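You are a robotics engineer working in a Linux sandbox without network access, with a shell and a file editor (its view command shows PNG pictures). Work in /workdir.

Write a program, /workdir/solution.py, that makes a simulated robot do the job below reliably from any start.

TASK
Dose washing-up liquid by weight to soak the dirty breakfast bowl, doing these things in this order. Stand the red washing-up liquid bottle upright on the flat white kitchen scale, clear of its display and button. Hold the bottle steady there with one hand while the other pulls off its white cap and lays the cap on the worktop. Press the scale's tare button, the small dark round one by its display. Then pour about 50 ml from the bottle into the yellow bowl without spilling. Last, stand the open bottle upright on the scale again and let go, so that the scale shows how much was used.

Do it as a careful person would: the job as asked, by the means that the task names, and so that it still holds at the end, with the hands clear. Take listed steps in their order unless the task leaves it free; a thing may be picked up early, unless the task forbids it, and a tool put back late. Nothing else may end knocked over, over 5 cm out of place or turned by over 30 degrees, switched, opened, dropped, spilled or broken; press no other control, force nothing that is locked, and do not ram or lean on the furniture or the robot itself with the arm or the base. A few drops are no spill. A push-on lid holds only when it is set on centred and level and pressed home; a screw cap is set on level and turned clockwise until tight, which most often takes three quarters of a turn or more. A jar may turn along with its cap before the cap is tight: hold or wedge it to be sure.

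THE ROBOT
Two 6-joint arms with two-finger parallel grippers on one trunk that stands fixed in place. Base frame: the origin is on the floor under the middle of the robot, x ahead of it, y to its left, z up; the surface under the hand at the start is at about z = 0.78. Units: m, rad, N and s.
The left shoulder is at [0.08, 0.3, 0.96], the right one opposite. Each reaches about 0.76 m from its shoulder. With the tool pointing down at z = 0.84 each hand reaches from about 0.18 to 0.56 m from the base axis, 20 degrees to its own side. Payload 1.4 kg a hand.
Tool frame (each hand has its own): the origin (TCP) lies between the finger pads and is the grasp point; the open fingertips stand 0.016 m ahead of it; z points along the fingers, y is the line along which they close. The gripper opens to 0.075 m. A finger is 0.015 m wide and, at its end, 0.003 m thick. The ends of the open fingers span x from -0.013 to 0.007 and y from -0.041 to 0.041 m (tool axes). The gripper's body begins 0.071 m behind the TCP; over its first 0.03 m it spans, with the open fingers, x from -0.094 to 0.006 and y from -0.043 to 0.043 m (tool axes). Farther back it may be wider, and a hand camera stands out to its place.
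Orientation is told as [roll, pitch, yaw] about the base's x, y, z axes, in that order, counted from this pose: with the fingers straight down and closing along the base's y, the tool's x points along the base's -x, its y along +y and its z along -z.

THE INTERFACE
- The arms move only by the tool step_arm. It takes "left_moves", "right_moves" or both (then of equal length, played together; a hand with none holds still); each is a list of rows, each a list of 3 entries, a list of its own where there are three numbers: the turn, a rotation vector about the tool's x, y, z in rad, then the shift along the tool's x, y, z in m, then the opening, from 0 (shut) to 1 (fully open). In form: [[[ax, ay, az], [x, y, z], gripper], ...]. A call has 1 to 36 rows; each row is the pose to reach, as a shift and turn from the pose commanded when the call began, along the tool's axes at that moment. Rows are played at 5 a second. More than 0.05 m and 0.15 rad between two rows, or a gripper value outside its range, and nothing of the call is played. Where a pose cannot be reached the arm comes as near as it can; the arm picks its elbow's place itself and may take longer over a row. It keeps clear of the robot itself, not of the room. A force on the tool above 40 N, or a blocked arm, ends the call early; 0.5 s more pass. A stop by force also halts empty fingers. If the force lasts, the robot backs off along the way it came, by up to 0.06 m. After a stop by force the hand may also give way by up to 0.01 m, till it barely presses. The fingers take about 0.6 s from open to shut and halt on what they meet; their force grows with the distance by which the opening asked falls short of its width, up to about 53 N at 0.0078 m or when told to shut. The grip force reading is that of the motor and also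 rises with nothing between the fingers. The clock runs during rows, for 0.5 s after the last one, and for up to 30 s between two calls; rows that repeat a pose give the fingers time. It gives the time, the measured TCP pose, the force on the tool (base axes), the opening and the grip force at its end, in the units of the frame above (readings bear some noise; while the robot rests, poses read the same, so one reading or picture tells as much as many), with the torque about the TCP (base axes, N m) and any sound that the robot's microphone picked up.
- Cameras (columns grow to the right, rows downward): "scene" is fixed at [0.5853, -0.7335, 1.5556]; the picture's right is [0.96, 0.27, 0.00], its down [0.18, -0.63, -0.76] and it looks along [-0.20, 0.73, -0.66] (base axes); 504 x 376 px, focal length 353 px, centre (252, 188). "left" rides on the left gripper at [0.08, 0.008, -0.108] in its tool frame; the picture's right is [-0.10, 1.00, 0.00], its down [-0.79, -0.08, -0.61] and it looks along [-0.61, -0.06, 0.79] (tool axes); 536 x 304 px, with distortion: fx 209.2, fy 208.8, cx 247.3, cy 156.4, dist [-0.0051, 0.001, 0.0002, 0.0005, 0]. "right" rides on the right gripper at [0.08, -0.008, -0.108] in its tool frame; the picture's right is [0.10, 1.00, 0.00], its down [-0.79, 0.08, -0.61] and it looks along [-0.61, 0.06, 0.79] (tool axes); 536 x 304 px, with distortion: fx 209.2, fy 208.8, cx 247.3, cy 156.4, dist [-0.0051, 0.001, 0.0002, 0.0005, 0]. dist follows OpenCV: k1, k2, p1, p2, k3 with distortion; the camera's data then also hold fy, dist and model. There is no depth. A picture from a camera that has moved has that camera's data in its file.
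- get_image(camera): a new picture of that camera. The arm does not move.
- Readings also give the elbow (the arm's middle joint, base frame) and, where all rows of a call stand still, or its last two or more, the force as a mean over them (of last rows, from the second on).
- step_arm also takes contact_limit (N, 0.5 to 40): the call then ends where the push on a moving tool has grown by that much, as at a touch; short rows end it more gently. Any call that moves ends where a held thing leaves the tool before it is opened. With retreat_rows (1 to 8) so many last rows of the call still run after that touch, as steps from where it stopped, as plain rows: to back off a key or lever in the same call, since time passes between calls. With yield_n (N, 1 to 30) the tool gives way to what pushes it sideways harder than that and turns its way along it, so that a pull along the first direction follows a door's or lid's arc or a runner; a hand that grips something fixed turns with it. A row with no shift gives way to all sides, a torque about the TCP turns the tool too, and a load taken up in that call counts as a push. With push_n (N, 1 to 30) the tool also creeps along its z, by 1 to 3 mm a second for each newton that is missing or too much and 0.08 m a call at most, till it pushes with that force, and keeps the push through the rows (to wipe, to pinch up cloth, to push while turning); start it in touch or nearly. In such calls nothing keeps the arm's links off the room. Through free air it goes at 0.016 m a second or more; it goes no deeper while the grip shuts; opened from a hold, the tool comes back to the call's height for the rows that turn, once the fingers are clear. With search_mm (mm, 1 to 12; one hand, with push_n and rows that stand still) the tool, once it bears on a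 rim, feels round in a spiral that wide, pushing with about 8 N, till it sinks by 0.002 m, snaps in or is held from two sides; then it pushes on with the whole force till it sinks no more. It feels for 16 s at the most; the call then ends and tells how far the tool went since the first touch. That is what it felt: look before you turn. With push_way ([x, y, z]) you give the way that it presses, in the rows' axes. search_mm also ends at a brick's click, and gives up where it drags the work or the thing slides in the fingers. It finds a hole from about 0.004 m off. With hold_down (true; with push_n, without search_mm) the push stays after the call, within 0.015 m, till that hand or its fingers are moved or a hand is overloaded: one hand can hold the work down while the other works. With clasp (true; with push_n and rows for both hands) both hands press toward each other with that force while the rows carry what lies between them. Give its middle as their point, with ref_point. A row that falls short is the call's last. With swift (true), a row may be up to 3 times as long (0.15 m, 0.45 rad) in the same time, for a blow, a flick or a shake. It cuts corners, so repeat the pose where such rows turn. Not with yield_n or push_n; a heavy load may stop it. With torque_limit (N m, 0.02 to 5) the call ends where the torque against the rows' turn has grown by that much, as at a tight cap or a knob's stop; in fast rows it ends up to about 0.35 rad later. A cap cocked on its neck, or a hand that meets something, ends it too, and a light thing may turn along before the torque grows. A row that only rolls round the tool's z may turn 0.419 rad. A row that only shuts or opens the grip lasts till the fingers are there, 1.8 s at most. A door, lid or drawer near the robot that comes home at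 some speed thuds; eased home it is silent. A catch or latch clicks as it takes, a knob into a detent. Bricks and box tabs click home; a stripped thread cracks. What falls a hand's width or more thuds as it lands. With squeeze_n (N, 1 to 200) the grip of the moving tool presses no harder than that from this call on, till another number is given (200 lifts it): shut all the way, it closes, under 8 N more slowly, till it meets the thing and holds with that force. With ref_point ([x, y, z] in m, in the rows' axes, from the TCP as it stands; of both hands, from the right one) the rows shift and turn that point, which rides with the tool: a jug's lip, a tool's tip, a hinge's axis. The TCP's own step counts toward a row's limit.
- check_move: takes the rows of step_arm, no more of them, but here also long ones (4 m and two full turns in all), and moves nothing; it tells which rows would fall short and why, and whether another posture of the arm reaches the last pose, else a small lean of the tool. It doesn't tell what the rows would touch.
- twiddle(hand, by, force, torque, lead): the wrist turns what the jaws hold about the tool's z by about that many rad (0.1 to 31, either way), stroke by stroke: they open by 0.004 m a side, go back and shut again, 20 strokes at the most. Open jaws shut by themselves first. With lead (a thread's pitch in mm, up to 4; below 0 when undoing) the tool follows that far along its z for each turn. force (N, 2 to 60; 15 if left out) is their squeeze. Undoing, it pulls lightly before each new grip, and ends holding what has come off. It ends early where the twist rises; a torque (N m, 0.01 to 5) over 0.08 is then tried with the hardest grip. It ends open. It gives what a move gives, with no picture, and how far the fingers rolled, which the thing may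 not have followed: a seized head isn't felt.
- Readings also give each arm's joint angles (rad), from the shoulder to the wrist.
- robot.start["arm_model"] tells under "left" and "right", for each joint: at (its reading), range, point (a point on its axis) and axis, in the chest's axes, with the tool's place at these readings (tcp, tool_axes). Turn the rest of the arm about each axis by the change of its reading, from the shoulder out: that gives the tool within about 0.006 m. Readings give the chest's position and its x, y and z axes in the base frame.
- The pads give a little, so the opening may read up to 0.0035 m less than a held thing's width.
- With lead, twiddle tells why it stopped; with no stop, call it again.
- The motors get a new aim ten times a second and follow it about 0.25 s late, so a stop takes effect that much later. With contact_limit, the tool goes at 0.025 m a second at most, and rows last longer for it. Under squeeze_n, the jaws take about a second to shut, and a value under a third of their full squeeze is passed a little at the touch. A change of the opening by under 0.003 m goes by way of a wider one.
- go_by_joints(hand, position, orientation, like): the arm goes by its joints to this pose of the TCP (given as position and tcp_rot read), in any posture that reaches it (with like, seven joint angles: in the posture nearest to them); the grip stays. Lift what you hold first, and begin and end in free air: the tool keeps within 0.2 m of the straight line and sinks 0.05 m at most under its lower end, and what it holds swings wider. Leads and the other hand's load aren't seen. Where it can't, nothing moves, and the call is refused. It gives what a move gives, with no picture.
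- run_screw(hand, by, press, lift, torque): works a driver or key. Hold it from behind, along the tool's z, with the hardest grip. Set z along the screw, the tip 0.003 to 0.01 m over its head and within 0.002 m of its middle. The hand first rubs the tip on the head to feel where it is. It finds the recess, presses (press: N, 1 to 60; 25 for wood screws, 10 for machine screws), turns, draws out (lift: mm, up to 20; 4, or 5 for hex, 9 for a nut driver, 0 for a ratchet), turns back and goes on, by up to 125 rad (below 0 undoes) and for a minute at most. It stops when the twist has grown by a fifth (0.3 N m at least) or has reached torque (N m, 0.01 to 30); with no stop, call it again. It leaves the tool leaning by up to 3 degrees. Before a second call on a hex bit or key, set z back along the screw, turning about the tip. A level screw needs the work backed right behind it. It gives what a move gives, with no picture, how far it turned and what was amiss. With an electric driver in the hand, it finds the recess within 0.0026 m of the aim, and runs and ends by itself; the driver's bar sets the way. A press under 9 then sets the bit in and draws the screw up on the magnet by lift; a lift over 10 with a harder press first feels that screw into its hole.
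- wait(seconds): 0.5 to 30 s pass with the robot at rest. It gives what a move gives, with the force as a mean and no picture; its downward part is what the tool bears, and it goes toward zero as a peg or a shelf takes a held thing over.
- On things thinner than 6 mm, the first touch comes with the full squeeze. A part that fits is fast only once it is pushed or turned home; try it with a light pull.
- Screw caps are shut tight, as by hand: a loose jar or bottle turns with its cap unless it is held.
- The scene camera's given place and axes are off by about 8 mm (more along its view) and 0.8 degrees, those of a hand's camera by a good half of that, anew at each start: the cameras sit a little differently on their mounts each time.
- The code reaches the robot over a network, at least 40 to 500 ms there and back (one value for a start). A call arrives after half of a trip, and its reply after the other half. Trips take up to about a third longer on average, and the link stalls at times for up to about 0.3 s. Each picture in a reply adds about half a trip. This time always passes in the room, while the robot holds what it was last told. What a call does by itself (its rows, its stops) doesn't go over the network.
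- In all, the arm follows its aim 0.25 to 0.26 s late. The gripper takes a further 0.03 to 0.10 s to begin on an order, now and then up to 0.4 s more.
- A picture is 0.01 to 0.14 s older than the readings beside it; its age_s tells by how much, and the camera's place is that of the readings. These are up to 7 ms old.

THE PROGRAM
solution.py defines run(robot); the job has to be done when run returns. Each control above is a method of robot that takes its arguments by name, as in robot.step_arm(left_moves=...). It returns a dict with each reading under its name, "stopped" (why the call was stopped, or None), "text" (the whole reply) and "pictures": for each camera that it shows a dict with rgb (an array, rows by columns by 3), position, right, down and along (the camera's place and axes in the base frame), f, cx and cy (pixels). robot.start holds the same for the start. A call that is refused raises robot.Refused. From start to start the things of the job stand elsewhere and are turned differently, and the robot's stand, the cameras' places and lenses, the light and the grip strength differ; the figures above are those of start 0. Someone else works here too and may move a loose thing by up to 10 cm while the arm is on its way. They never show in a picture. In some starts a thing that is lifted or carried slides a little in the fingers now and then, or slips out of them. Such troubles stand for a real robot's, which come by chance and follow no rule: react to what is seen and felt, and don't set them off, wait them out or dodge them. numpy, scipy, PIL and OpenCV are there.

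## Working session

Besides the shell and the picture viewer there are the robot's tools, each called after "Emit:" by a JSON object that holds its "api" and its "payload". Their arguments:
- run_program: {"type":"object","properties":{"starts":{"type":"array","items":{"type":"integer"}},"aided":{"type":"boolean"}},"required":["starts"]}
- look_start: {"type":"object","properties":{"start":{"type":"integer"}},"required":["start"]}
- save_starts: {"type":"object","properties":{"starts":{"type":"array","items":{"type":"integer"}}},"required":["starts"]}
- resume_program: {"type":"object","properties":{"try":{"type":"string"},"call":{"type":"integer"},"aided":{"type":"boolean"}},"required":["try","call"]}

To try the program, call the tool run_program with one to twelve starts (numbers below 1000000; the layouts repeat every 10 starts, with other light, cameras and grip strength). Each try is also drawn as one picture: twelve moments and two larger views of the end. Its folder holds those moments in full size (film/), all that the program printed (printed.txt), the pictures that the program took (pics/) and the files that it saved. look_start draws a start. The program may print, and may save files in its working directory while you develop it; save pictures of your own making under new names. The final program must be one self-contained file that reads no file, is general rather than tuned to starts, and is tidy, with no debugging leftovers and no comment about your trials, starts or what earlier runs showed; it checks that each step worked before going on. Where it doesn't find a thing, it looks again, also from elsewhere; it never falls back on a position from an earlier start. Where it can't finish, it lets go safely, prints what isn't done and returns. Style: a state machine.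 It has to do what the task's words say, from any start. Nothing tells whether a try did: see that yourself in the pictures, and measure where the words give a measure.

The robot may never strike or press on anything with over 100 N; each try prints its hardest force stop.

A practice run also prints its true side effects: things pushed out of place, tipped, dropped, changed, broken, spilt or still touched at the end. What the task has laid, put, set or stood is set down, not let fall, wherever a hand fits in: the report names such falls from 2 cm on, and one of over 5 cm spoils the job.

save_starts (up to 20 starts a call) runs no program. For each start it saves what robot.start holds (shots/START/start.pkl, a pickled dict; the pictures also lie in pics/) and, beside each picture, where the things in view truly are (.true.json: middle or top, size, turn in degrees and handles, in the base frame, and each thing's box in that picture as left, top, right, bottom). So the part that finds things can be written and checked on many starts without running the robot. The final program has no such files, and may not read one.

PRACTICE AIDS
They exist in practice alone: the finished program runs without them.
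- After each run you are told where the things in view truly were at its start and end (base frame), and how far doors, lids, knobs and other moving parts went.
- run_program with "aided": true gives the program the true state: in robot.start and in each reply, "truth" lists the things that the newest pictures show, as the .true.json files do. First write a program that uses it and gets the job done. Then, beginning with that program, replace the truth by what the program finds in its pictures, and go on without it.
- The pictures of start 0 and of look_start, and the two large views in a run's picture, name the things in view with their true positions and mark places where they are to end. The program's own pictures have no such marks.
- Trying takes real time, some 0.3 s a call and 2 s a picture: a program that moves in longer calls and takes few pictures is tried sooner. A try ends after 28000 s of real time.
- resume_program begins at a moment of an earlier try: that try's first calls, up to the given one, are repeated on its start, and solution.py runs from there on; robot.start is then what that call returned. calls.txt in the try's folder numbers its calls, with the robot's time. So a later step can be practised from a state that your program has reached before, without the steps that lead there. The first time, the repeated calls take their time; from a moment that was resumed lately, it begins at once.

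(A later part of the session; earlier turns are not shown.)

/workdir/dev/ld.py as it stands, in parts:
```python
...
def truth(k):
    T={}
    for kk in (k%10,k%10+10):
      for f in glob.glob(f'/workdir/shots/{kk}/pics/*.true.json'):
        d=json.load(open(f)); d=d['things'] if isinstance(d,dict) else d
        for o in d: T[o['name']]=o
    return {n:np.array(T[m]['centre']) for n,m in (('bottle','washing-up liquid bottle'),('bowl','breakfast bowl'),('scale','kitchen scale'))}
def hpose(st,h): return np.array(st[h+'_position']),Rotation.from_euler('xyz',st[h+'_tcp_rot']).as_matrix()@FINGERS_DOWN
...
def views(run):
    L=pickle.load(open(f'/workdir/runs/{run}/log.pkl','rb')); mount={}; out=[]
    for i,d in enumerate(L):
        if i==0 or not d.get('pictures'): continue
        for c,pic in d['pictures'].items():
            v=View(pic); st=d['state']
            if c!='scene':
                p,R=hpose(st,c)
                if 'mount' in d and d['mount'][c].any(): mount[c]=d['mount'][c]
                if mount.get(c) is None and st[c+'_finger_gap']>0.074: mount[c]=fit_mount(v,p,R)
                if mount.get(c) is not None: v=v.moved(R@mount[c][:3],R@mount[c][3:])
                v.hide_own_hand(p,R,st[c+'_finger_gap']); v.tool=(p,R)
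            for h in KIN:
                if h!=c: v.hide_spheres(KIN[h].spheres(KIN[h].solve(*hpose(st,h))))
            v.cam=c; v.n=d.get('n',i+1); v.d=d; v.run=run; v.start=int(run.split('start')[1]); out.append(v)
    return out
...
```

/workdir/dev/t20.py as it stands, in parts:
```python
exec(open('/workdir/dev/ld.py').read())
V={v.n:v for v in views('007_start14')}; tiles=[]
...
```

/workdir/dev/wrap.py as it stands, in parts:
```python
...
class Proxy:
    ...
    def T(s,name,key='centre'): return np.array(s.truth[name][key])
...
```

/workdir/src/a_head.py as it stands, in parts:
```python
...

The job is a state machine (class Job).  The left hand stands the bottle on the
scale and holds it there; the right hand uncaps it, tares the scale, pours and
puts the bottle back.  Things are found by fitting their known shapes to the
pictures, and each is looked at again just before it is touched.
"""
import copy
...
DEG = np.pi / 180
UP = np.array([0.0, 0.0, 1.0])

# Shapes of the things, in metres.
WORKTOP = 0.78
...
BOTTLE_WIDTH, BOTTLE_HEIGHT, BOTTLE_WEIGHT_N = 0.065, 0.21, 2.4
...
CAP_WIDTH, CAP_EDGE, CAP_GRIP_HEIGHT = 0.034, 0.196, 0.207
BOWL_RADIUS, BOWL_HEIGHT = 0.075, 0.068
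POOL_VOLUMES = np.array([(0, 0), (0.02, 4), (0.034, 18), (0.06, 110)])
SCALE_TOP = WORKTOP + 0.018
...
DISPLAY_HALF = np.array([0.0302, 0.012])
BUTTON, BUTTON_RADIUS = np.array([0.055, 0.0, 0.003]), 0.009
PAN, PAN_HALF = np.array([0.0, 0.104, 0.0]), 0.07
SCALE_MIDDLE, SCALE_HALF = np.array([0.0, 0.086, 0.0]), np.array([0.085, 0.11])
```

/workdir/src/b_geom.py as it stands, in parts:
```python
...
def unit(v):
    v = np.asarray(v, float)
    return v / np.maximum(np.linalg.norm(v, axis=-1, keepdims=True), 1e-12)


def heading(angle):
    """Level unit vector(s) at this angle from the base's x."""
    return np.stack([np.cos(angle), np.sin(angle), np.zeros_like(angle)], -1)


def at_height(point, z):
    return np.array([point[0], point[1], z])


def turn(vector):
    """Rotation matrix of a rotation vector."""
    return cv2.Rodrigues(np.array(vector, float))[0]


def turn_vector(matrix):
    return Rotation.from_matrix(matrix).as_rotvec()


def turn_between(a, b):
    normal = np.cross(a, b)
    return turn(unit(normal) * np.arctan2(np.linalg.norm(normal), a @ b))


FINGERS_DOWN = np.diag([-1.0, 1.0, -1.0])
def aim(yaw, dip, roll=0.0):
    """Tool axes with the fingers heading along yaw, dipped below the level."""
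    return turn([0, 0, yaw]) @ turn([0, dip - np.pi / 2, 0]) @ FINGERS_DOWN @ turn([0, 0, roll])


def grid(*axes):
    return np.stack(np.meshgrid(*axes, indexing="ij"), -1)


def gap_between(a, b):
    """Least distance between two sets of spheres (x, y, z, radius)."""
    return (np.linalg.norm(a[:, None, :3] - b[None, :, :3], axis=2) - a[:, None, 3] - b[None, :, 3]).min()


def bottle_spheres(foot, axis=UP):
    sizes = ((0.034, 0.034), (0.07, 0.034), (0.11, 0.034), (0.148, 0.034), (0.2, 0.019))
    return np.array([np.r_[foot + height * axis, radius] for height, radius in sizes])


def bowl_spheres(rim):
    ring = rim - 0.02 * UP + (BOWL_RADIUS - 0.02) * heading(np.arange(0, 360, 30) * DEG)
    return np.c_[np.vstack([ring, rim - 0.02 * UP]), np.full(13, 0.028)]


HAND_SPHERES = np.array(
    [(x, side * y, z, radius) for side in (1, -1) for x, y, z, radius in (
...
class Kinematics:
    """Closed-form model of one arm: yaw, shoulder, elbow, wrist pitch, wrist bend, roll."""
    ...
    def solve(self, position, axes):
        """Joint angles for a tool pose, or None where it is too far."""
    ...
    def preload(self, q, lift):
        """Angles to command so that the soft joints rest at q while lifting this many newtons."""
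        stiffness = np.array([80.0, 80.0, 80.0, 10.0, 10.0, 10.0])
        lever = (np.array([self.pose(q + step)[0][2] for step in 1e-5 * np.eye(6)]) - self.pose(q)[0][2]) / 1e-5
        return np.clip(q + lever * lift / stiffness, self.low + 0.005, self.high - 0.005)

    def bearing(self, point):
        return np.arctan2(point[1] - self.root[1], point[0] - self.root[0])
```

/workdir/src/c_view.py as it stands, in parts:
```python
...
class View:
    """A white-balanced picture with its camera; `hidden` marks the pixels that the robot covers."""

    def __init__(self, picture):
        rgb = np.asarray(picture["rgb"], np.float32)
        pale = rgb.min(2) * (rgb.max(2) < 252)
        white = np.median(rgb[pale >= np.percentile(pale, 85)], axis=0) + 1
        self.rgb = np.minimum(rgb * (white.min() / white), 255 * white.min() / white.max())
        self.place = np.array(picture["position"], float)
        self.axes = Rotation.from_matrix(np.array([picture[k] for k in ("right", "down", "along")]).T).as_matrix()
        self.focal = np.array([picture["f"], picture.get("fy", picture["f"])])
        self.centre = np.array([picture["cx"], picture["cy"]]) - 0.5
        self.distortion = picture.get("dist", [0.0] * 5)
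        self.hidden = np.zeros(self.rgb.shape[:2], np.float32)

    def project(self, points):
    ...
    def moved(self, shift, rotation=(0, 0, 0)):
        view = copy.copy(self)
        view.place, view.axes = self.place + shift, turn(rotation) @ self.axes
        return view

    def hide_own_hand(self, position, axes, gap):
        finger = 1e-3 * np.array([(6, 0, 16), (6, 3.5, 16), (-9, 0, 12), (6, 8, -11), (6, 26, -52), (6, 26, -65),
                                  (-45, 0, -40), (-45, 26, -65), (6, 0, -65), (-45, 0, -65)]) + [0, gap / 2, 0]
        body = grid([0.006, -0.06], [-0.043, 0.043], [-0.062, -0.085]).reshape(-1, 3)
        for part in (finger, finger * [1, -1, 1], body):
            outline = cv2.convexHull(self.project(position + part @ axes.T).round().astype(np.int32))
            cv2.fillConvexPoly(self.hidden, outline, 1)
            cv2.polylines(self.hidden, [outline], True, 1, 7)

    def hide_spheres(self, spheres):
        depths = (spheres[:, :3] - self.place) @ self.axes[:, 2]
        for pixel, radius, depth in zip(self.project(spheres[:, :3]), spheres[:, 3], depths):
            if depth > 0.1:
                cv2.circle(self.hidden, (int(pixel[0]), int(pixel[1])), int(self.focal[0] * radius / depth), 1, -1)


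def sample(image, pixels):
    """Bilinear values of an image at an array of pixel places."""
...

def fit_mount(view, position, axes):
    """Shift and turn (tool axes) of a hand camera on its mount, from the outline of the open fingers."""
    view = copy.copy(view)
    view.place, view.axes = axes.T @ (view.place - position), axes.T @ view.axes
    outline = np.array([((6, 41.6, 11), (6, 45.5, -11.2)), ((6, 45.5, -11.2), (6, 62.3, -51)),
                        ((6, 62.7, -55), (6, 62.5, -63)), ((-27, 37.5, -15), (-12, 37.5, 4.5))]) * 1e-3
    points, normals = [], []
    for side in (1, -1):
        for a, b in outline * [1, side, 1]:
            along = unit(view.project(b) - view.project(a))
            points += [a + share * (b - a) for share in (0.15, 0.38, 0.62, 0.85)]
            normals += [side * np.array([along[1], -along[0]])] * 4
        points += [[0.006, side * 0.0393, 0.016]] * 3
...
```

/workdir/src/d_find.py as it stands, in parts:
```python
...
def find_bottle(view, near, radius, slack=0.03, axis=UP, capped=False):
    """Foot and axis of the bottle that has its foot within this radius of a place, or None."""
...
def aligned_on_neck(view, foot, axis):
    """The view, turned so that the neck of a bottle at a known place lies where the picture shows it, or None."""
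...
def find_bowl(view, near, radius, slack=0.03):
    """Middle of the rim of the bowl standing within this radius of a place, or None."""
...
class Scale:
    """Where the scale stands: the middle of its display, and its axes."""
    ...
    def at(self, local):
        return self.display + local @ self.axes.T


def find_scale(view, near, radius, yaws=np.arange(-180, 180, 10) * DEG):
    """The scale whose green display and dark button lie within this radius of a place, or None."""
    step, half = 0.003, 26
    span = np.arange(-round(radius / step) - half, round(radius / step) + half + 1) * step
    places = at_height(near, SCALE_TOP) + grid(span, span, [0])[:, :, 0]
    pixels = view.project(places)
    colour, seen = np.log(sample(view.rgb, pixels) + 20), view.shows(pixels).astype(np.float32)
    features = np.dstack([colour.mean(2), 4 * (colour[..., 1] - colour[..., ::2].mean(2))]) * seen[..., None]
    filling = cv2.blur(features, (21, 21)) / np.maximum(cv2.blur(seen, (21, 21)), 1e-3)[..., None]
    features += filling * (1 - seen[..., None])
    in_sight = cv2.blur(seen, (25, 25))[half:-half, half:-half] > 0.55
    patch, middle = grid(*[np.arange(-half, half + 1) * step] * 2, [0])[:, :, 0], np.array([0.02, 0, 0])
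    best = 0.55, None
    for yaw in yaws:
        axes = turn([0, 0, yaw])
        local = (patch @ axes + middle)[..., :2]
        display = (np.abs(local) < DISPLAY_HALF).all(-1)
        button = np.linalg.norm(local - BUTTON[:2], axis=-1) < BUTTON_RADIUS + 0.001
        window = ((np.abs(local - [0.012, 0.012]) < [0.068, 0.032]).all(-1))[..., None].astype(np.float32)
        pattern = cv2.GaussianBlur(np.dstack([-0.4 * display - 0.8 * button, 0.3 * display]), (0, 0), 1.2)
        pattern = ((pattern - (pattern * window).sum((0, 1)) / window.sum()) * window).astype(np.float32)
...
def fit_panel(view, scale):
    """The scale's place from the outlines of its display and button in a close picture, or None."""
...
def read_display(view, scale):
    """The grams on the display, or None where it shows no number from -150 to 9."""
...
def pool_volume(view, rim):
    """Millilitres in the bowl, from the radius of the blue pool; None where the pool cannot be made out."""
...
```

View /workdir/dev/a.png

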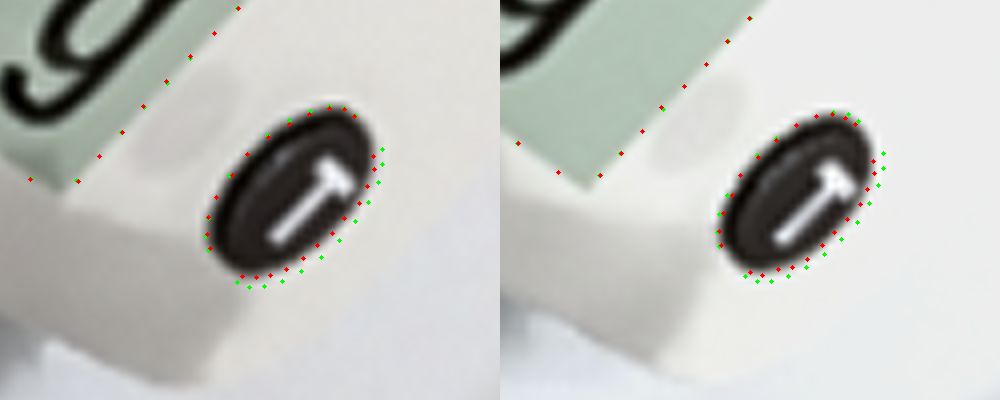

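```bash
cd /workdir && python3 - <<'E'
s=open('src/a_head.py').read()
s=s.replace("np.array([0.055, 0.0, 0.003])","np.array([0.055, 0.0, 0.0023])")
s=s.replace("POOL_VOLUMES = np.array([(0, 0), (0.02, 4), (0.034, 18), (0.06, 110)])","""# Radius of a pool in the bowl, and the millilitres that it holds.
POOL_VOLUMES = np.array([(0, 0), (0.018, 4), (0.026, 9), (0.035, 16), (0.0405, 30), (0.0455, 50), (0.049, 66),
                         (0.056, 112)])""")
s=s.replace("""The job is a state machine (class Job).  The left hand stands the bottle on the
scale and holds it there; the right hand uncaps it, tares the scale, pours and
puts the bottle back.  Things are found by fitting their known shapes to the
pictures, and each is looked at again just before it is touched.""","""The job is a state machine (class Job).  The left hand stands the bottle on the
scale, and uncaps it while the right hand holds it.  The right hand then tares
the scale, pours while the left camera watches the bowl, puts the bottle back
and reads the display.  Things are found by fitting their known shapes to the
pictures, and each is looked at again just before it is touched.""")
s=s.replace("# Shapes of the things, in metres.","""DOSE, DOSE_TOLERANCE = 50, 5
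PATIENCE = 8

# Shapes of the things, in metres.""")
open('src/a_head.py','w').write(s)

s=open('src/b_geom.py').read()
s=s.replace('''def gap_between(a, b):''','''def between(start, goal, stride, swing=0.12):
    """Evenly spaced poses on the straight way from one pose to another."""
    shift, rotation = goal[0] - start[0], turn_vector(start[1].T @ goal[1])
    count = int(max(np.linalg.norm(shift) / stride, np.linalg.norm(rotation) / swing)) + 1
    return [(start[0] + shift * share, start[1] @ turn(rotation * share)) for share in np.arange(1, count + 1) / count]


def gap_between(a, b):''')
s=s.replace("HAND_SPHERES = np.array(","FINGERTIP = np.array([0.005, 0.0, 0.016])\nHAND_SPHERES = np.array(")
open('src/b_geom.py','w').write(s)

s=open('src/d_find.py').read()
s=s.replace("best = 0.55, None","best = 0.58, None")
s=s.replace('''        return self.display + local @ self.axes.T
''','''        return self.display + local @ self.axes.T

    def offset(self, point, part):
        """Level offset of a point from a part of the scale, in the scale's axes."""
        return ((point - self.at(part)) @ self.axes)[:2]
''')
open('src/d_find.py','w').write(s)
E
cat > src/e_arm.py <<'E'
# ---------------------------------------------------------------- arms

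class Setback(Exception):
    """A step did not go as planned."""


class Arm:
    """One arm: its readings, the pose last commanded, and its ways of moving."""

    def __init__(self, robot, side, readings):
        self.robot, self.side, self.readings = robot, side, readings
        self.inward = -1 if side == "left" else 1
        self.model = Kinematics(robot.start["arm_model"][side], np.array(robot.start["chest position"]))
        self.camera = View(robot.start["pictures"][side]).seen_from(*self.pose)
        self.commanded = self.pose
        self.opening = 1.0
        self.load = 0.0
        self.mount = None
        self.other = None

    @property
    def position(self):
        return np.array(self.readings[self.side + "_position"])

    @property
    def pose(self):
        turned = Rotation.from_euler("xyz", self.readings[self.side + "_tcp_rot"]).as_matrix()
        return self.position, turned @ FINGERS_DOWN

    @property
    def gap(self):
        return self.readings[self.side + "_finger_gap"]

    @property
    def spheres(self):
        return self.model.spheres(self.angles(self.pose))

    def holds(self, width):
        return self.opening == 0 and abs(self.gap - width) < 0.005

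    def angles(self, pose):
        q = self.model.solve(*pose)
        if q is None:
            raise Setback(f"a pose is out of the {self.side} arm's reach")
        return q

    def clearance(self, q, obstacles, floor):
        spheres = self.model.spheres(q)
        return min(gap_between(spheres, obstacles), (spheres[:, 2] - spheres[:, 3]).min() - floor)

    def strain(self, poses, obstacles, floor, room=0.025):
        """Zero where all poses are easy, more near joint limits or obstacles, infinite where one cannot be taken."""
        angles = [self.model.solve(*pose) for pose in poses]
        margin = min(self.model.margin(q) for q in angles)
        clearance = min(self.clearance(q, obstacles, floor) for q in angles) if margin > 0.04 else -1
        return np.inf if clearance < 0 else 6 * max(0, 0.22 - margin) + 100 * max(0, room - clearance)

    def look(self):
        view = View(self.robot.get_image(camera=self.side)["pictures"][self.side])
        position, axes = self.pose
        if self.mount is None and self.opening == 1:
            self.mount = fit_mount(view.seen_from(position, axes))
        if self.mount is not None:
            view = view.moved(axes @ self.mount[:3], axes @ self.mount[3:])
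        view.hide_own_hand(position, axes, self.gap)
        view.hide_spheres(self.other.spheres)
        return view

    def lookout(self, inward=25 * DEG, dip=70 * DEG):
        """A pose above everything on the worktop, from which the camera overlooks it."""
        yaw = self.inward * inward
        return at_height(self.model.root + 0.2 * heading(yaw), WORKTOP + 0.3), aim(yaw, dip)

    def joint_way(self, stations, stride=0.04, swing=0.13):
        """Poses along straight lines in joint space, from the commanded pose through these joint angles."""
        way = []
        for start, goal in zip([self.angles(self.commanded), *stations], stations):
            count, excess = 0, 2
            while excess > 1:
                count = int(count * excess) + 1
                leg = [self.model.pose(q) for q in np.linspace(start, goal, count + 1)]
                excess = max(max(np.linalg.norm(b[0] - a[0]) / stride, np.linalg.norm(turn_vector(a[1].T @ b[1])) / swing)
                             for a, b in zip(leg, leg[1:]))
            way += leg[1:]
        return way

    def way_through(self, poses, lift, stride=0.04):
        """The commands that take the soft arm through these poses while it lifts so many newtons."""
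        return self.joint_way([self.model.preload(self.angles(pose), lift) for pose in poses], stride)

    def follow(self, way):
        """Play a list of poses, and return what was heard meanwhile."""
        return " ".join(play({self: way[i:i + 36]}) for i in range(0, len(way), 36))

    def go(self, *poses, lift=0.0, stride=0.04):
        return self.follow(self.way_through(poses, self.load + lift, stride))

    def slide(self, pose, stride=0.02):
        """Go to a pose in a straight line."""
        return self.go(*between(self.pose, pose, stride, 0.08))

    def settle(self, pose, tolerance=0.002, stride=0.015):
        """Go straight to a nearby pose, correcting for sag and friction until the readings agree."""
        for _ in range(3):
            position, axes = self.pose
            goal = self.commanded[0] + pose[0] - position, self.commanded[1] @ axes.T @ pose[1]
            self.follow(self.way_through(between(self.commanded, goal, stride), 0))
            if np.linalg.norm(self.position - pose[0]) < tolerance:
                break

    def travel(self, pose, obstacles):
        """Go to a distant pose with an unloaded arm, over the obstacles where the direct way is not clear."""
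        start, goal = self.angles(self.pose), self.angles(pose)
        raised, high = np.array([0, -0.3, 0, 0, 0, 0]), self.angles(self.lookout())

        def clearance(q):
            return self.clearance(q, obstacles, SCALE_TOP)

        routes = ([goal], [goal + raised / 2, goal], [start + raised, goal], [goal + raised, goal],
                  [start + raised, goal + raised, goal], [high, goal], [start + raised, high, goal + raised, goal])
        enough = min(0.05, clearance(start) - 0.005, clearance(goal) - 0.005)
        room = [min(enough, *(clearance(q) for leg in zip([start, *route], route) for q in np.linspace(*leg, 12)))
                for route in routes]
        if max(room) < min(enough, 0.01):
            raise Setback(f"the {self.side} arm finds no clear way")
        self.follow(self.joint_way([self.model.preload(q, 0) for q in routes[np.argmax(room)]]))

    def rise(self, height):
        """Go straight up, levelling the fingers only as far as the wrist demands."""
        position, axes = self.commanded
        across = heading(self.model.bearing(position) + np.pi / 2)
        way = []
        for z in np.arange(position[2] + 0.02, height + 0.02, 0.02):
            for lean in (0, 0.03, 0.06, 0.09, 0.12):
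                pose = at_height(position, z), turn(-lean * across) @ axes
                if self.model.margin(self.model.solve(*pose)) > 0.05:
                    way.append(pose)
                    axes = pose[1]
                    break
            else:
                break
        self.follow(way)

    def touch_down(self, lowest, step=0.007):
        """Sink in short steps until the hand stops following, and return what was heard.

        Friction swallows the first steps after a change of direction, so only a later halt counts.
        """
        heard, heights = "", [self.position[2]]
        while heights[-1] > lowest and len(heights) < 16:
            position, axes = self.commanded
            heard += self.follow(self.way_through([(position - step * UP, axes)], 0, 0.004))
            heights.append(self.position[2])
            under_way = heights[0] - heights[-1] > step or len(heights) > 5
            if under_way and len(heights) > 2 and heights[-3] - heights[-1] < 0.75 * step:
                return heard
        raise Setback(f"the {self.side} hand felt nothing under it")

    def grip(self, opening):
        self.opening = opening
        return self.follow([self.commanded])

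    def let_go(self, opening=1.0):
        """Take the tension out of the arm, so that it stays where it is, and open the fingers."""
        self.load = 0.0
        return self.go(self.pose, stride=0.015) + self.grip(opening)

    def back_off(self, distance=0.085):
        """Draw the hand back on the level, against the way that the fingers point."""
        position, axes = self.pose
        self.slide((position - distance * unit(at_height(axes[:, 2], 0)) + 0.015 * UP, axes), 0.012)


def play(ways):
    """Play a list of poses for each moving arm, and return what was heard."""
    moves, length = {}, max(map(len, ways.values()))
    for arm, way in ways.items():
        start, axes = arm.commanded
        moves[arm.side + "_moves"] = [[turn_vector(axes.T @ pose[1]).tolist(), (axes.T @ (pose[0] - start)).tolist(),
                                       arm.opening] for pose in way + way[-1:] * (length - len(way))]
    arm = next(iter(ways))
    reply = arm.robot.step_arm(**moves)
    arm.readings.update(reply)
    trouble = reply["stopped"] or ("out of reach" in reply["text"] and "the arm fell short")
    for arm, way in ways.items():
        arm.commanded = arm.pose if trouble else way[-1]
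    if trouble:
        raise Setback(trouble)
    return " ".join(line for line in reply["text"].splitlines() if line.startswith("heard"))


# ---------------------------------------------------------------- planning

def easiest(options, purpose):
    """The plan with the least cost among pairs of cost and plan."""
    cost, plan = min(options, key=lambda option: option[0])
    if cost == np.inf:
        raise Setback(f"no posture serves to {purpose}")
    return plan


class Grasp:
    """A way to take hold of the standing bottle from the side, so high above its foot."""

    def __init__(self, height, yaw, dip):
        self.height, self.yaw, self.dip = height, yaw, dip

    @classmethod
    def plan(cls, arm, foot, height, obstacles, slant):
        """The easiest grasp, best with the hand turned inward from the arm's bearing by the slant."""
        def option(offset, dip):
            grasp = cls(height, arm.model.bearing(foot) + arm.inward * offset, dip)
            poses = [grasp.pose(foot, UP, back) for back in (0, 0.085)] + [grasp.pose(foot + 0.07 * UP, UP)]
            return arm.strain(poses, obstacles, foot[2]) + abs(offset - slant) + 3 * abs(dip - 14 * DEG), grasp

        return easiest([option(offset * DEG, dip * DEG) for offset in range(-60, 61, 5) for dip in (11, 14, 17, 20)],
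                       "grasp the bottle")

    def pose(self, foot, axis, back=0.0):
        """The tool's pose this far short of the grasp, with the fingers alongside the bottle's axis."""
        ahead = heading(self.yaw)
        square = unit(axis - ahead * (axis @ ahead))
        return foot + self.height * axis - back * ahead, turn_between(UP, square) @ aim(self.yaw, self.dip)

    def viewpoint(self, arm, foot, back, height):
        """A pose behind and above the grasp, with the fingers dipped as little more as the wrist allows."""
        position = foot + max(height, self.height) * UP - back * heading(self.yaw)
        least = self.dip + 2 * max(0, height - 0.13)
        poses = [(position, aim(self.yaw, least + extra * DEG)) for extra in range(0, 41, 5)]
        return max(poses, key=lambda pose: min(0.1, arm.model.margin(arm.model.solve(*pose))))


class Hold:
    """How the bottle sits in a hand that has just closed on it."""

    def __init__(self, arm, grasp):
        self.arm, self.height = arm, grasp.height
        self.axes = turn([0, 0, -grasp.yaw]) @ arm.pose[1]

    def pose(self, foot, turned):
        return foot + self.height * turned[:, 2], turned @ self.axes

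    def upright(self, foot, yaw):
        return self.pose(foot, turn([0, 0, yaw]))

    def bottle(self, pose=None):
        """The bottle's foot and axis with the tool at this pose, or where it is now."""
        position, axes = pose or self.arm.pose
        axis = axes @ self.axes.T @ UP
        return position - self.height * axis, axis


class Pour:
    """A way to tip the held bottle over the bowl: towards this heading, with the hand raised round it by spin."""

    LIP = np.array([0.012, 0.0, BOTTLE_HEIGHT])

    def __init__(self, hold, rim, towards, spin):
        self.hold, self.rim, self.towards, self.spin = hold, rim, towards, spin

    @classmethod
    def plan(cls, hold, rim):
        def option(offset, spin):
            pour = cls(hold, rim, hold.arm.model.bearing(rim) + offset, spin)
            poses = [pour.pose(tilt * DEG) for tilt in (0, 30, 60, 85, 105)]
            strain = hold.arm.strain(poses, bowl_spheres(rim), SCALE_TOP)
            return strain + abs(offset - 75 * DEG) + abs(spin - 35 * DEG), pour

        return easiest([option(offset * DEG, spin * DEG) for offset in range(30, 151, 15) for spin in (25, 35, 45, 55)],
                       "pour")

    def pose(self, tilt):
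        """The tool's pose with the lip above the bowl's middle, as low as the bottle clears the rim."""
        leaning = turn([0, 0, self.towards]) @ turn([0, tilt, 0])
        lip = self.rim + UP * np.interp(tilt / DEG, [0, 30, 60, 80], [0.25, 0.235, 0.155, 0.07])
        return self.hold.pose(lip - leaning @ self.LIP, leaning @ turn([0, 0, self.spin - np.pi / 2]))

    def watch_pose(self, arm):
        """A pose for the other hand from which its camera sees the bowl's floor and the bottle's neck."""
        poses = [self.pose(tilt * DEG) for tilt in (60, 80, 100)]
        obstacles = np.vstack([bottle_spheres(*self.hold.bottle(pose)) for pose in poses]
                              + [self.hold.arm.model.spheres(self.hold.arm.angles(pose)) for pose in poses])
        necks = [foot + 0.19 * axis for foot, axis in map(self.hold.bottle, poses)]
        sights = np.vstack([self.rim + BOWL_RADIUS * heading(np.arange(0, 360, 30) * DEG), necks])
        camera = arm.camera.moved(0)
        camera.hidden = np.pad(np.zeros_like(camera.hidden[2:, 2:]), 1, constant_values=1)
        camera.hide_own_hand(np.zeros(3), np.eye(3), 0)
        leeway = cv2.distanceTransform((camera.hidden == 0).astype(np.uint8), cv2.DIST_L2, 3)

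        def option(around, elevation, distance, aside, roll):
            outward = np.cos(elevation) * heading(self.towards + around) + np.sin(elevation) * UP
            in_tool = camera.axes @ unit([aside, -0.2, 1])
            axes = turn(roll * outward) @ turn_between(in_tool, -outward)
            position = self.rim + distance * outward - axes @ camera.place
            cost = arm.strain([(position, axes)], obstacles, self.rim[2] + 0.02, 0.05)
            if cost < np.inf:
                cramped = max(0, 30 - sample(leeway, camera.project((sights - position) @ axes)).min())
                cost += 0.08 * cramped + 10 * distance - 4 * elevation + 0.3 * abs(around)
            return cost, (position, axes)

        choices = grid(np.arange(-60, 61, 20) * DEG, np.array([46, 52, 58]) * DEG, [0.22, 0.26, 0.3, 0.35],
                       [-0.6, -0.4, 0.4, 0.6], np.arange(0, 360, 20) * DEG)
        return easiest([option(*choice) for choice in choices.reshape(-1, 5)], "watch the bowl")


E
cat > src/f_job.py <<'E'
# ---------------------------------------------------------------- the job

class Job:
    """The state machine.  Each state is a method that returns the next state; a setback leads to `recover`."""

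    def __init__(self, robot):
        self.robot, self.readings = robot, dict(robot.start)
        self.left, self.right = self.arms = [Arm(robot, side, self.readings) for side in ("left", "right")]
        self.left.other, self.right.other = self.right, self.left
        self.bottle = self.bowl = self.scale = None  # the bottle's foot, the bowl's rim, a Scale
        self.stood = None  # where a hand last let go of the bottle
        self.vacated = None  # the bare spot on the worktop that the bottle was taken from
        self.hold = self.pour = None
        self.uncapped = self.cap_laid = self.tared = self.dosed = False
        self.used = None  # grams, as the scale last showed them
        self.pool = self.pool_error = 0.0  # millilitres as the camera sees them, and what the scale adds to that
        self.tilt = 78 * DEG
        self.setbacks = 0
        self.finished = False

    def run(self):
        state = self.prepare
        while state:
            try:
                state = state()
            except (Setback, self.robot.Refused) as trouble:
                print(f"Setback in {state.__name__}: {trouble}")
                self.setbacks += 1
                state = self.recover if self.setbacks <= PATIENCE + 2 else None
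        steps = (("stand the bottle on the scale", self.uncapped or self.on_pan()), ("pull off the cap", self.uncapped),
                 ("lay the cap on the worktop", self.cap_laid), ("tare the scale", self.tared),
                 (f"pour {DOSE} ml", self.dosed), ("weigh the open bottle, with the hands clear", self.finished))
        undone = [step for step, done in steps if not done]
        print("Not done: " + "; ".join(undone) + "." if undone else f"Done: the scale shows that {self.used} g were used.")

    # States, in the order in which they come.

    def prepare(self):
        for arm in self.arms:
            arm.rise(WORKTOP + 0.26)
            arm.go(arm.lookout())
            arm.look()
        return self.survey

    def survey(self):
        """Find the three things with the arms out of the way, and go on with the first step that is still open."""
        middle, bottle, bowl, scale = np.array([0.5, 0.0, WORKTOP]), None, None, None
        for view, slack in self.overviews():
            scale = scale or find_scale(view, middle, 0.4)
            if bowl is None:
                bowl, bowl_view = find_bowl(view, middle, 0.5, slack), view
            if bottle is None:
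                bottle, bottle_view = find_bottle(view, middle + 0.01 * UP, 0.5, slack), view
            if scale and bottle and bowl is not None:
                break
        else:
            raise Setback("the bottle, the bowl or the scale cannot be found")
        foot = bottle[0] + 0.1 * (bottle[1] - UP)
        raised = (np.abs(scale.offset(bottle_view.placed(foot, SCALE_TOP), SCALE_MIDDLE)) < SCALE_HALF).all()
        foot = bottle_view.placed(foot, SCALE_TOP if raised else WORKTOP)
        error = np.zeros(3)
        if self.stood is not None and np.linalg.norm(self.stood - foot) < 0.03:
            error = at_height(self.stood - foot, 0)
        self.bottle, self.scale = foot + error, Scale(scale.display + error, scale.axes)
        self.bowl = bowl_view.placed(bowl, WORKTOP + BOWL_HEIGHT) + error
        return self.next_step()

    def next_step(self):
        if self.tared and not self.dosed:
            return self.lift
        if not self.on_pan():
            return self.fetch
        if not self.uncapped:
            return self.steady
        return self.weigh if self.tared else self.tare

    def fetch(self):
        nearer = min(self.arms, key=lambda arm: np.linalg.norm(self.bottle - arm.model.root))
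        self.pick_up(nearer, 0.055)
        if self.vacated is None and self.bottle[2] < SCALE_TOP:
            self.vacated = self.bottle
        return self.place

    def place(self):
        scale = find_scale(self.scene(), self.scale.display, 0.13)
        if scale and np.linalg.norm(scale.display - self.scale.display) > 0.03:
            self.scale = scale
        arm = self.hold.arm
        self.set_down(self.scale.at(PAN))
        self.park(arm)
        return self.survey

    def steady(self):
        self.take_hold(self.right, 0.098, BOTTLE_WIDTH, 35 * DEG)
        return self.uncap

    def uncap(self):
        """Pull harder and harder on the cap, while the holding hand bears down to keep the bottle on the scale."""
        holding = self.right.pose
        self.right.go(holding, lift=-1.5)
        self.take_hold(self.left, CAP_GRIP_HEIGHT, CAP_WIDTH, 25 * DEG)
        pulling = self.left.pose
        for pull in (5, *range(7, 19)):
            heard = play({self.right: self.right.way_through([holding], -min(pull - 2.5, 7), 0.015),
                          self.left: self.left.way_through([pulling], pull, 0.015)})
            parted = (self.left.position - pulling[0] - self.right.position + holding[0])[2] > 0.03
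            if parted or "pop" in heard:
                break
        self.uncapped = "pop" in heard or (parted and self.left.holds(CAP_WIDTH))
        play({self.right: self.right.way_through([holding], -1.5, 0.015),
              self.left: self.left.way_through([(pulling[0] + 0.05 * parted * UP, pulling[1])], 0, 0.015)})
        if not self.uncapped:
            raise Setback("the cap did not come off")
        self.left.back_off(0.1)
        return self.lay_cap

    def lay_cap(self):
        arm, obstacles = self.left, self.obstacles(self.left)
        if not arm.holds(CAP_WIDTH):
            raise Setback("the cap is no longer in the fingers")
        spot = at_height(self.vacated, WORKTOP + 0.016)
        options = [(aim(arm.model.bearing(spot), dip * DEG), dip * DEG) for dip in range(52, 90, 4)]
        axes = easiest([(arm.strain([(spot + z * UP, axes) for z in (0, 0.1)], obstacles, 0) + dip, axes)
                        for axes, dip in options], "lay the cap down")
        arm.travel((spot + 0.1 * UP, axes), obstacles)
        arm.slide((spot + 0.025 * UP, axes))
        arm.touch_down(spot[2] - 0.025)
        if not arm.holds(CAP_WIDTH):
            raise Setback("the cap is no longer in the fingers")
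        arm.let_go(0.7)
        self.cap_laid = True
        arm.slide((spot + 0.1 * UP, axes))
        self.park(arm)
        return self.release

    def release(self):
        self.right.let_go()
        self.stood = self.bottle
        self.right.back_off()
        return self.tare

    def tare(self):
        arm = self.right
        panel, _ = self.face_panel()
        panel, _ = self.view_panel(panel, 0.022, 0.012)
        pressing = self.panel_pose(panel)
        arm.settle(self.panel_pose(panel, 0.012))
        heard = arm.touch_down(pressing[0][2] - 0.015, 0.005)
        touching = arm.pose
        for push in (2, 3, 4.5):
            if "click" not in heard:
                heard = arm.go(touching, lift=-push, stride=0.015)
        arm.go(touching, self.panel_pose(panel, 0.03))
        grams = self.read_scale(panel)
        self.tared = "click" in heard if grams is None else abs(grams) <= 1
        if not self.tared:
            raise Setback("the scale does not show zero")
        return self.lift

    def lift(self):
        self.pick_up(self.right, 0.06)
        return self.carry_to_bowl

    def carry_to_bowl(self):
        """Bring the bottle over the bowl, half tipped, and the other hand's camera to where it sees into the bowl."""
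        view = self.scene()
        rim = find_bowl(view, self.bowl, 0.13, 0.02)
        if rim is not None and np.linalg.norm(view.placed(rim, self.bowl[2]) - self.bowl) > 0.03:
            self.bowl = view.placed(rim, self.bowl[2])
        pour = Pour.plan(self.hold, self.bowl)
        watching = pour.watch_pose(self.left)
        position, axes = self.right.pose
        self.right.slide((at_height(position, pour.pose(0)[0][2]), axes))
        self.right.slide(pour.pose(0))
        self.pour = pour
        self.right.go(*[pour.pose(tilt * DEG) for tilt in (15, 30, 45, 60)])
        self.left.opening = 0.0
        self.left.travel(watching, self.obstacles(self.left))
        return self.dose

    def dose(self):
        """Pour in short dips, each a little deeper than the last, and measure the pool in between."""
        self.gauge()
        self.right.go(self.pour.pose(70 * DEG), self.pour.pose(self.tilt - 6 * DEG))
        while self.pool + self.pool_error < DOSE - 2:
            if self.tilt > 115 * DEG:
                raise Setback("nothing more comes out of the bottle")
            before = self.pool
            self.dip()
            self.gauge()
            gain, missing = self.pool - before, DOSE - self.pool - self.pool_error
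            wanted = np.clip(0.55 * missing, 4, 11)
            self.tilt += DEG * (2.5 if self.pool < 0.5 else np.clip(gain / 21 + (wanted - gain) / 5, -1.5, 1.5))
        self.dosed = True
        return self.put_back

    def put_back(self):
        self.stop_pouring()
        return self.place

    def weigh(self):
        panel, _ = self.face_panel()
        grams = self.read_scale(panel)
        if grams is None:
            raise Setback("the display cannot be read")
        self.used, self.pool_error = -grams, -grams - self.pool
        self.dosed = self.used >= DOSE - DOSE_TOLERANCE
        self.tilt -= 5 * DEG
        return self.clear if self.dosed else self.lift

    def clear(self):
        for arm in self.arms:
            self.park(arm)
        self.finished = True
        return None

    def recover(self):
        """Put down what the hands hold and draw them back; then look afresh, or give up after too many setbacks."""
        if self.hold and self.hold.arm.holds(BOTTLE_WIDTH):
            self.stop_pouring()
            self.set_down(self.bottle)
        self.hold = self.pour = None
        if self.uncapped and self.left.holds(CAP_WIDTH):
            self.lay_cap()
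        for arm in self.arms:
            if gap_between(np.r_[arm.position, 0.03][None], bottle_spheres(self.bottle)) < 0:
                arm.let_go()
                arm.back_off()
        for arm in self.arms:
            self.park(arm)
        return self.survey if self.setbacks <= PATIENCE else None

    # Looking.

    def scene(self):
        view = View(self.robot.get_image(camera="scene")["pictures"]["scene"], fixed=True)
        for arm in self.arms:
            view.hide_spheres(arm.spheres)
        return view

    def overviews(self):
        """Pictures of the worktop from one place after another, each with the angle by which it may be off."""
        yield self.scene(), 0.02
        for inward in (25, 0, 45, -25):
            for arm in self.arms:
                arm.go(arm.lookout(inward * DEG, 60 * DEG))
            yield self.scene(), 0.02
            for arm in self.arms:
                yield arm.look(), 0.08

    def on_pan(self):
        return self.scale is not None and np.abs(self.scale.offset(self.bottle, PAN)).max() < 0.028

    def panel_pose(self, panel, up=0.0, back=0.0):
        """The right hand's pose with its shut fingertips this far above and behind the tare button."""
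        yaw = self.right.model.bearing(panel.at(BUTTON))
        axes = aim(yaw, 38 * DEG, 60 * DEG)
        return panel.at(BUTTON) - axes @ FINGERTIP + up * UP - back * heading(yaw), axes

    def face_panel(self):
        self.right.opening = 0.0
        self.right.travel(self.panel_pose(self.scale, 0.085, 0.12), self.obstacles(self.right))
        return self.view_panel(self.scale, 0.085, 0.12)

    def view_panel(self, expected, up, back):
        """Look at the display and button from close by; return where this hand sees the scale, and the picture."""
        self.right.settle(self.panel_pose(expected, up, back), 0.1 * (up + back))
        view = self.right.look()
        panel = fit_panel(view, expected)
        if panel is None:
            yaws = turn_vector(expected.axes)[2] + np.arange(-10, 11, 5) * DEG
            rough = find_scale(view, expected.display, 0.06, yaws)
            panel = rough and fit_panel(view, rough)
        if panel is None:
            raise Setback("the scale's display and button are not where they were")
        return panel, view

    def read_scale(self, panel):
        """The grams on the display once two pictures agree on them, or None."""
        seen = []
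        for up, back in ((0.045, 0.04), (0.06, 0.065), (0.04, 0.03), (0.075, 0.085)):
            panel, view = self.view_panel(panel, up, back)
            seen.append(read_display(view, panel))
            if seen[-1] is not None and seen[-1] in seen[:-1]:
                return seen[-1]
        return None

    def gauge(self):
        """Look into the bowl: follow it where it is not under the lip, and measure the pool."""
        for _ in range(3):
            view = aligned_on_neck(self.left.look(), *self.hold.bottle())
            rim = None if view is None else find_bowl(view, self.bowl, 0.13)
            pool = None if rim is None else pool_volume(view, rim)
            if pool is not None:
                break
            self.wait(1)
        else:
            raise Setback("the bowl cannot be seen under the bottle")
        self.pool = pool
        if np.linalg.norm((rim - self.bowl)[:2]) > 0.012:
            self.bowl = self.pour.rim = at_height(rim, self.bowl[2])

    # Handling.

    def wait(self, seconds):
        self.readings.update(self.robot.wait(seconds=seconds))

    def obstacles(self, arm, with_bottle=True):
        bottle = bottle_spheres(*self.hold.bottle()) if self.hold else bottle_spheres(self.bottle)
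        return np.vstack([arm.other.spheres, bowl_spheres(self.bowl)] + [bottle] * with_bottle)

    def park(self, arm):
        if np.linalg.norm(arm.position - arm.lookout()[0]) > 0.02:
            arm.travel(arm.lookout(), self.obstacles(arm))

    def take_hold(self, arm, height, width, slant):
        """Come up to the standing bottle, looking at it anew at each stage, and close on its body or its cap."""
        grasp = Grasp.plan(arm, self.bottle, height, self.obstacles(arm, with_bottle=False), slant)
        foot, axis, planned = self.bottle, UP, self.bottle

        def look_again():
            found = find_bottle(arm.look(), foot, 0.12, 0.07, axis, capped=height == CAP_GRIP_HEIGHT)
            if found is None or np.linalg.norm((found[0] + 0.12 * found[1] - planned)[:2]) > 0.045:
                raise Setback("the bottle is not where it was")
            return found

        arm.opening = min(1.0, (width + 0.02) / 0.075)
        arm.travel(grasp.viewpoint(arm, foot, 0.14, 0.25), self.obstacles(arm))
        foot, axis = look_again()
        arm.slide(grasp.viewpoint(arm, foot, 0.1, 0.16), 0.03)
        foot, axis = look_again()
        for back in (0.065, 0.036, 0.036, 0.036):
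            aimed = grasp.pose(foot, axis, back)
            arm.settle(aimed, 0.06 * back)
            foot, axis = look_again()
            if back < 0.05 and np.linalg.norm(grasp.pose(foot, axis, back)[0] - aimed[0]) < 0.005:
                break
        else:
            raise Setback("the pictures do not agree on where the bottle is")
        arm.settle(grasp.pose(foot, axis), stride=0.01)
        arm.grip(0.0)
        self.bottle = at_height(arm.position, self.bottle[2])
        if not arm.holds(width):
            raise Setback(f"the {self.side} hand missed its grip")
        return grasp

    def pick_up(self, arm, lift):
        self.hold = Hold(arm, self.take_hold(arm, 0.108, BOTTLE_WIDTH, 10 * DEG))
        arm.load = BOTTLE_WEIGHT_N
        position, axes = arm.pose
        arm.slide((position + lift * UP, axes), 0.012)
        self.check_hold()

    def check_hold(self):
        if not self.hold.arm.holds(BOTTLE_WIDTH):
            raise Setback("the bottle is no longer in the fingers")

    def set_down(self, foot):
        """Carry the upright bottle to a place, lower it until it stands, let go and draw back."""
        hold, arm = self.hold, self.hold.arm
        obstacles = self.obstacles(arm, with_bottle=False)

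        def option(offset):
            yaw = arm.model.bearing(foot) + arm.inward * offset
            poses = [hold.upright(foot + shift, yaw) for shift in (0, 0.05 * UP, -0.085 * heading(yaw))]
            return arm.strain(poses, obstacles, foot[2]) + abs(offset - 15 * DEG), yaw

        yaw = easiest([option(offset * DEG) for offset in range(-60, 61, 5)], "set the bottle down")
        arm.slide(hold.upright(at_height(foot, max(foot[2] + 0.04, hold.bottle()[0][2])), yaw))
        arm.settle(hold.upright(foot + 0.025 * UP, yaw), 0.004)
        self.check_hold()
        arm.touch_down(foot[2] + hold.height - 0.025)
        arm.let_go()
        self.hold = None
        self.bottle = self.stood = at_height(arm.position, foot[2])
        arm.back_off()

    def dip(self):
        """Tip the bottle about its lip for a moment, from 6 degrees short of the present tilt and back."""
        arm, resting = self.right, self.pour.pose(self.tilt - 6 * DEG)
        if np.linalg.norm(arm.position - resting[0]) > 0.012:
            arm.go(resting)
        self.check_hold()
        arm.go(*[self.pour.pose(self.tilt - short * DEG) for short in (4, 2, 0.7, 0, 0, 0, 3, 6, 6, 6, 6)])
        if self.pool > 15:
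            self.wait(3)

    def stop_pouring(self):
        if self.pour:
            self.right.go(self.pour.pose(75 * DEG), self.pour.pose(60 * DEG))
            self.park(self.left)
            self.right.go(*[self.pour.pose(tilt * DEG) for tilt in (45, 30, 15, 0)])
            self.pour = None


def run(robot):
    Job(robot).run()
E
python3 - <<'E'
s=open('/workdir/src/c_view.py').read()
s=s.replace('''    def __init__(self, picture):
''','''    def __init__(self, picture, fixed=False):
        self.fixed = fixed
''')
s=s.replace('''    def hide_own_hand(self''','''    def seen_from(self, position, axes):
        """The same view, with the camera's place and axes told in a tool's frame."""
        view = copy.copy(self)
        view.place, view.axes = axes.T @ (self.place - position), axes.T @ self.axes
        return view

    def placed(self, point, z):
        """A point found in this view, put at its known height.

        The fixed camera is surer of the direction, a hand's camera of the distance.
        """
        sight = point - self.place
        return point + sight * (z - point[2]) / sight[2] if self.fixed else at_height(point, z)

    def hide_own_hand(self''')
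s=s.replace('''def fit_mount(view, position, axes):
    """Shift and turn (tool axes) of a hand camera on its mount, from the outline of the open fingers."""
    view = copy.copy(view)
    view.place, view.axes = axes.T @ (view.place - position), axes.T @ view.axes
''','''def fit_mount(view):
    """Shift and turn of a hand camera on its mount, from the outline of the open fingers; all in the tool's frame."""
''')
open('/workdir/src/c_view.py','w').write(s)
s=open('/workdir/dev/ld.py').read()
s=s.replace("fit_mount(v,p,R)","fit_mount(v.seen_from(p,R))").replace("v=View(pic);","v=View(pic,c=='scene');")
open('/workdir/dev/ld.py','w').write(s)
E
```

```text
(no output)
```

```bash
cd /workdir && python3 - <<'E'
s=open('src/f_job.py').read()
s=s.replace("        self.tilt -= 5 * DEG\n        return self.clear","        return self.clear")
s=s.replace("            self.pour = None\n\n\ndef run","            self.pour, self.tilt = None, max(self.tilt - 4 * DEG, FIRST_TILT)\n\n\ndef run")
s=s.replace("self.tilt = 78 * DEG","self.tilt = FIRST_TILT")
s=s.replace("        if self.tared and not self.dosed:\n","        if self.tared and not self.pool:\n")
open('src/f_job.py','w').write(s)
s=open('src/a_head.py').read()
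s=s.replace("PATIENCE = 8\n","FIRST_TILT = 78 * DEG\nPATIENCE = 8\n")
open('src/a_head.py','w').write(s)
E
cat > dev/fake.py <<'E'
exec(open('/workdir/dev/ld.py').read())
import io,contextlib,traceback
class Fake:
    class Refused(Exception): pass
    def __init__(s,k,rng,amp):
        s.start=pickle.load(open(f'/workdir/shots/{k}/start.pkl','rb')); T=truth(k); s.cmd={h:hpose(s.start,h) for h in KIN}; s.pose=dict(s.cmd); s.gap={h:.075 for h in KIN}
        s.scale=Scale(T['scale']+[0,-.086,.009],np.eye(3)); s.apple=T['scale']+[.04,-.28,.024]
        def mv(p,r):
            while True:
                q=p+amp*heading(rng.uniform(0,7))
                if q[0]>T['scale'][0]-.27+r*.7 and np.linalg.norm(np.maximum(0,np.abs(q-T['scale'])[:2]-SCALE_HALF))>r and np.linalg.norm((q-s.apple)[:2])>r+.04 or not amp: return q
        s.foot=mv(at_height(T['bottle'],.78),.04); s.rim=mv(at_height(T['bowl'],.848),.075); s.held=None; s.cap=True; s.pool=0; s.t=0; s.calls=0; s.pics=0; s.room={}
    def note(s,k,v): s.room[k]=min(s.room.get(k,(9,)),(round(float(v),3),s.state()))
    def state(s): return [f.name for f in traceback.extract_stack() if 'f_job' in f.filename][1]
    def rep(s,text=''):
        d={'stopped':None,'text':text}
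        for h in KIN: d[h+'_position']=s.pose[h][0]; d[h+'_tcp_rot']=Rotation.from_matrix(s.pose[h][1]@FINGERS_DOWN).as_euler('xyz'); d[h+'_finger_gap']=s.gap[h]
        return d
    def wait(s,seconds): s.t+=seconds; return s.rep()
    def get_image(s,camera): s.pics+=1; return {'pictures':s.start['pictures']}
    def step_arm(s,**kw):
        text=''; s.calls+=1; s.t+=.8+.2*len(next(iter(kw.values())))
        for h in KIN:
            rows=kw.get(h+'_moves'); K=KIN[h]
            if not rows: continue
            assert len(rows)<=36; p0,R0=s.cmd[h]
            for a,d,g in rows:
                c=p0+R0@d,R0@turn(a); assert np.linalg.norm(c[0]-s.cmd[h][0])<.05 and np.linalg.norm(turn_vector(c[1].T@s.cmd[h][1]))<.15
                s.cmd[h]=c; q=K.solve(*c); s.note('margin',K.margin(q)); assert K.margin(q)>0
                p,R=c
                if g>0: s.gap[h]=g*.075; s.held=None if s.held and s.held[0]==h else s.held
                elif s.gap[h] in(.075,) or abs(s.gap[h]-.054)<.002:
                    near=np.linalg.norm((p-s.foot)[:2])<.01; s.gap[h]=0 if not near else .033 if p[2]-s.foot[2]>.18 else .0646
                    if s.gap[h]==.0646: s.held=h,R.T@(s.foot-p),R.T@UP
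                if s.held and s.held[0]==h:
                    p,R=K.pose(K.preload(q,-2.4)); f=p+R@s.held[1]; fl=.798 if (np.abs(s.scale.offset(f,SCALE_MIDDLE))<SCALE_HALF).all() else .78
                    p=p+max(0,fl-f[2])*UP; s.foot=p+R@s.held[1]; ax=R@s.held[2]; s.pool+=max(0,np.arccos(min(1,ax[2]))/DEG-90-s.pool/21)
                    s.note('bottle-bowl',gap_between(bottle_spheres(s.foot,ax),bowl_spheres(s.rim)))
                elif s.gap[h]==.033 and s.cap:
                    if p[2]-s.foot[2]>.27: s.cap=False; text='heard: pop'
                    else: p,R=s.pose[h]
                elif s.gap[h]==.033: p=at_height(p,max(p[2],.8))
                elif s.gap[h]==0 and (p+R@FINGERTIP)[2]<.8: p=at_height(p,.8-(R@FINGERTIP)[2]); text='heard: click'
                s.pose[h]=p,R; S={k:KIN[k].spheres(KIN[k].solve(*s.pose[k])) for k in KIN}
                s.note('arms',gap_between(S['left'],S['right'])); s.note('bowl',gap_between(S[h],bowl_spheres(s.rim))); s.note('apple',gap_between(S[h],np.r_[s.apple,.04][None]))
                if not s.held and np.linalg.norm((p-s.foot)[:2])>.07: s.note('bottle',gap_between(S[h],bottle_spheres(s.foot)))
        return s.rep(text)
find_bottle=lambda *a,**k:(F.foot.copy(),UP); find_bowl=lambda *a,**k:F.rim.copy(); find_scale=fit_panel=lambda *a,**k:F.scale
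read_display=lambda *a:-round(F.pool); aligned_on_neck=lambda v,*a:v; pool_volume=lambda *a:F.pool; fit_mount=lambda v:np.zeros(6)
amp=float(sys.argv[1]); rng=np.random.default_rng(int(sys.argv[2]))
for k in range(10):
    F=Fake(k,rng,amp); t=time.time(); print('--',k,F.foot[:2],F.rim[:2]); o=io.StringIO()
    with contextlib.redirect_stdout(o): Job(F).run()
    L=o.getvalue().splitlines(); print('  ',' | '.join(list(dict.fromkeys(L))[:4])[:260]); print('  ',round(F.t),F.calls,F.pics,round(time.time()-t),' '.join(f'{k}={v[0]}@{v[1]}' for k,v in F.room.items()))
E
python3 dev/fake.py 0 0
```

```text
-- 0 [0.498 0.271] [ 0.514 -0.326]
   Done: the scale shows that 51 g were used.
   220 106 43 3 margin=0.055@prepare arms=-0.008@uncap bowl=0.031@dose apple=0.034@tare bottle=0.008@tare bottle-bowl=0.029@dose
-- 1 [0.398 0.266] [ 0.335 -0.252]
   Done: the scale shows that 51 g were used.
   217 107 43 3 margin=0.052@prepare arms=-0.012@uncap bowl=0.016@tare apple=0.031@tare bottle=0.015@prepare bottle-bowl=0.028@dose
-- 2 [0.436 0.319] [ 0.487 -0.276]
   Done: the scale shows that 51 g were used.
   220 108 43 3 margin=0.052@prepare arms=-0.009@uncap bowl=0.029@tare apple=0.029@tare bottle=0.007@tare bottle-bowl=0.028@dose
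-- 3 [0.45  0.284] [ 0.424 -0.259]
   Done: the scale shows that 51 g were used.
   218 108 43 3 margin=0.054@prepare arms=-0.01@uncap bowl=0.018@tare apple=0.028@tare bottle=0.011@tare bottle-bowl=0.028@dose
-- 4 [0.476 0.284] [ 0.436 -0.183]
   Setback in steady: a pose is out of the right arm's reach | Not done: pull off the cap; lay the cap on the worktop; tare the scale; pour 50 ml; weigh the open bottle, with the hands clear.
   39 22 17 1 margin=0.051@prepare arms=0.237@place bowl=0.041@prepare apple=0.203@prepare bottle=0.035@fetch bottle-bowl=0.169@place
-- 5 [0.485 0.211] [ 0.54  -0.287]
   Done: the scale shows that 51 g were used.
   218 107 43 3 margin=0.002@uncap arms=-0.006@uncap bowl=0.007@tare apple=0.034@tare bottle=0.005@tare bottle-bowl=0.029@dose
-- 6 [0.471 0.287] [ 0.448 -0.214]
   Done: the scale shows that 51 g were used.
   215 107 43 3 margin=0.007@uncap arms=-0.009@uncap bowl=-0.008@tare apple=0.028@tare bottle=-0.006@tare bottle-bowl=0.028@dose
-- 7 [0.403 0.222] [ 0.482 -0.293]
   Done: the scale shows that 51 g were used.
   218 107 43 3 margin=0.051@prepare arms=-0.01@uncap bowl=0.032@dose apple=0.029@tare bottle=0.011@tare bottle-bowl=0.029@dose
-- 8 [0.444 0.301] [ 0.436 -0.174]
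   Done: the scale shows that 50 g were used.
   215 106 43 3 margin=0.055@prepare arms=-0.026@uncap bowl=0.015@lift apple=0.027@tare bottle=0.008@tare bottle-bowl=0.028@dose
-- 9 [0.558 0.229] [ 0.488 -0.33 ]
   Done: the scale shows that 51 g were used.
   219 106 43 3 margin=0.051@prepare arms=-0.008@uncap bowl=0.031@dose apple=0.034@tare bottle=0.009@tare bottle-bowl=0.029@dose
```

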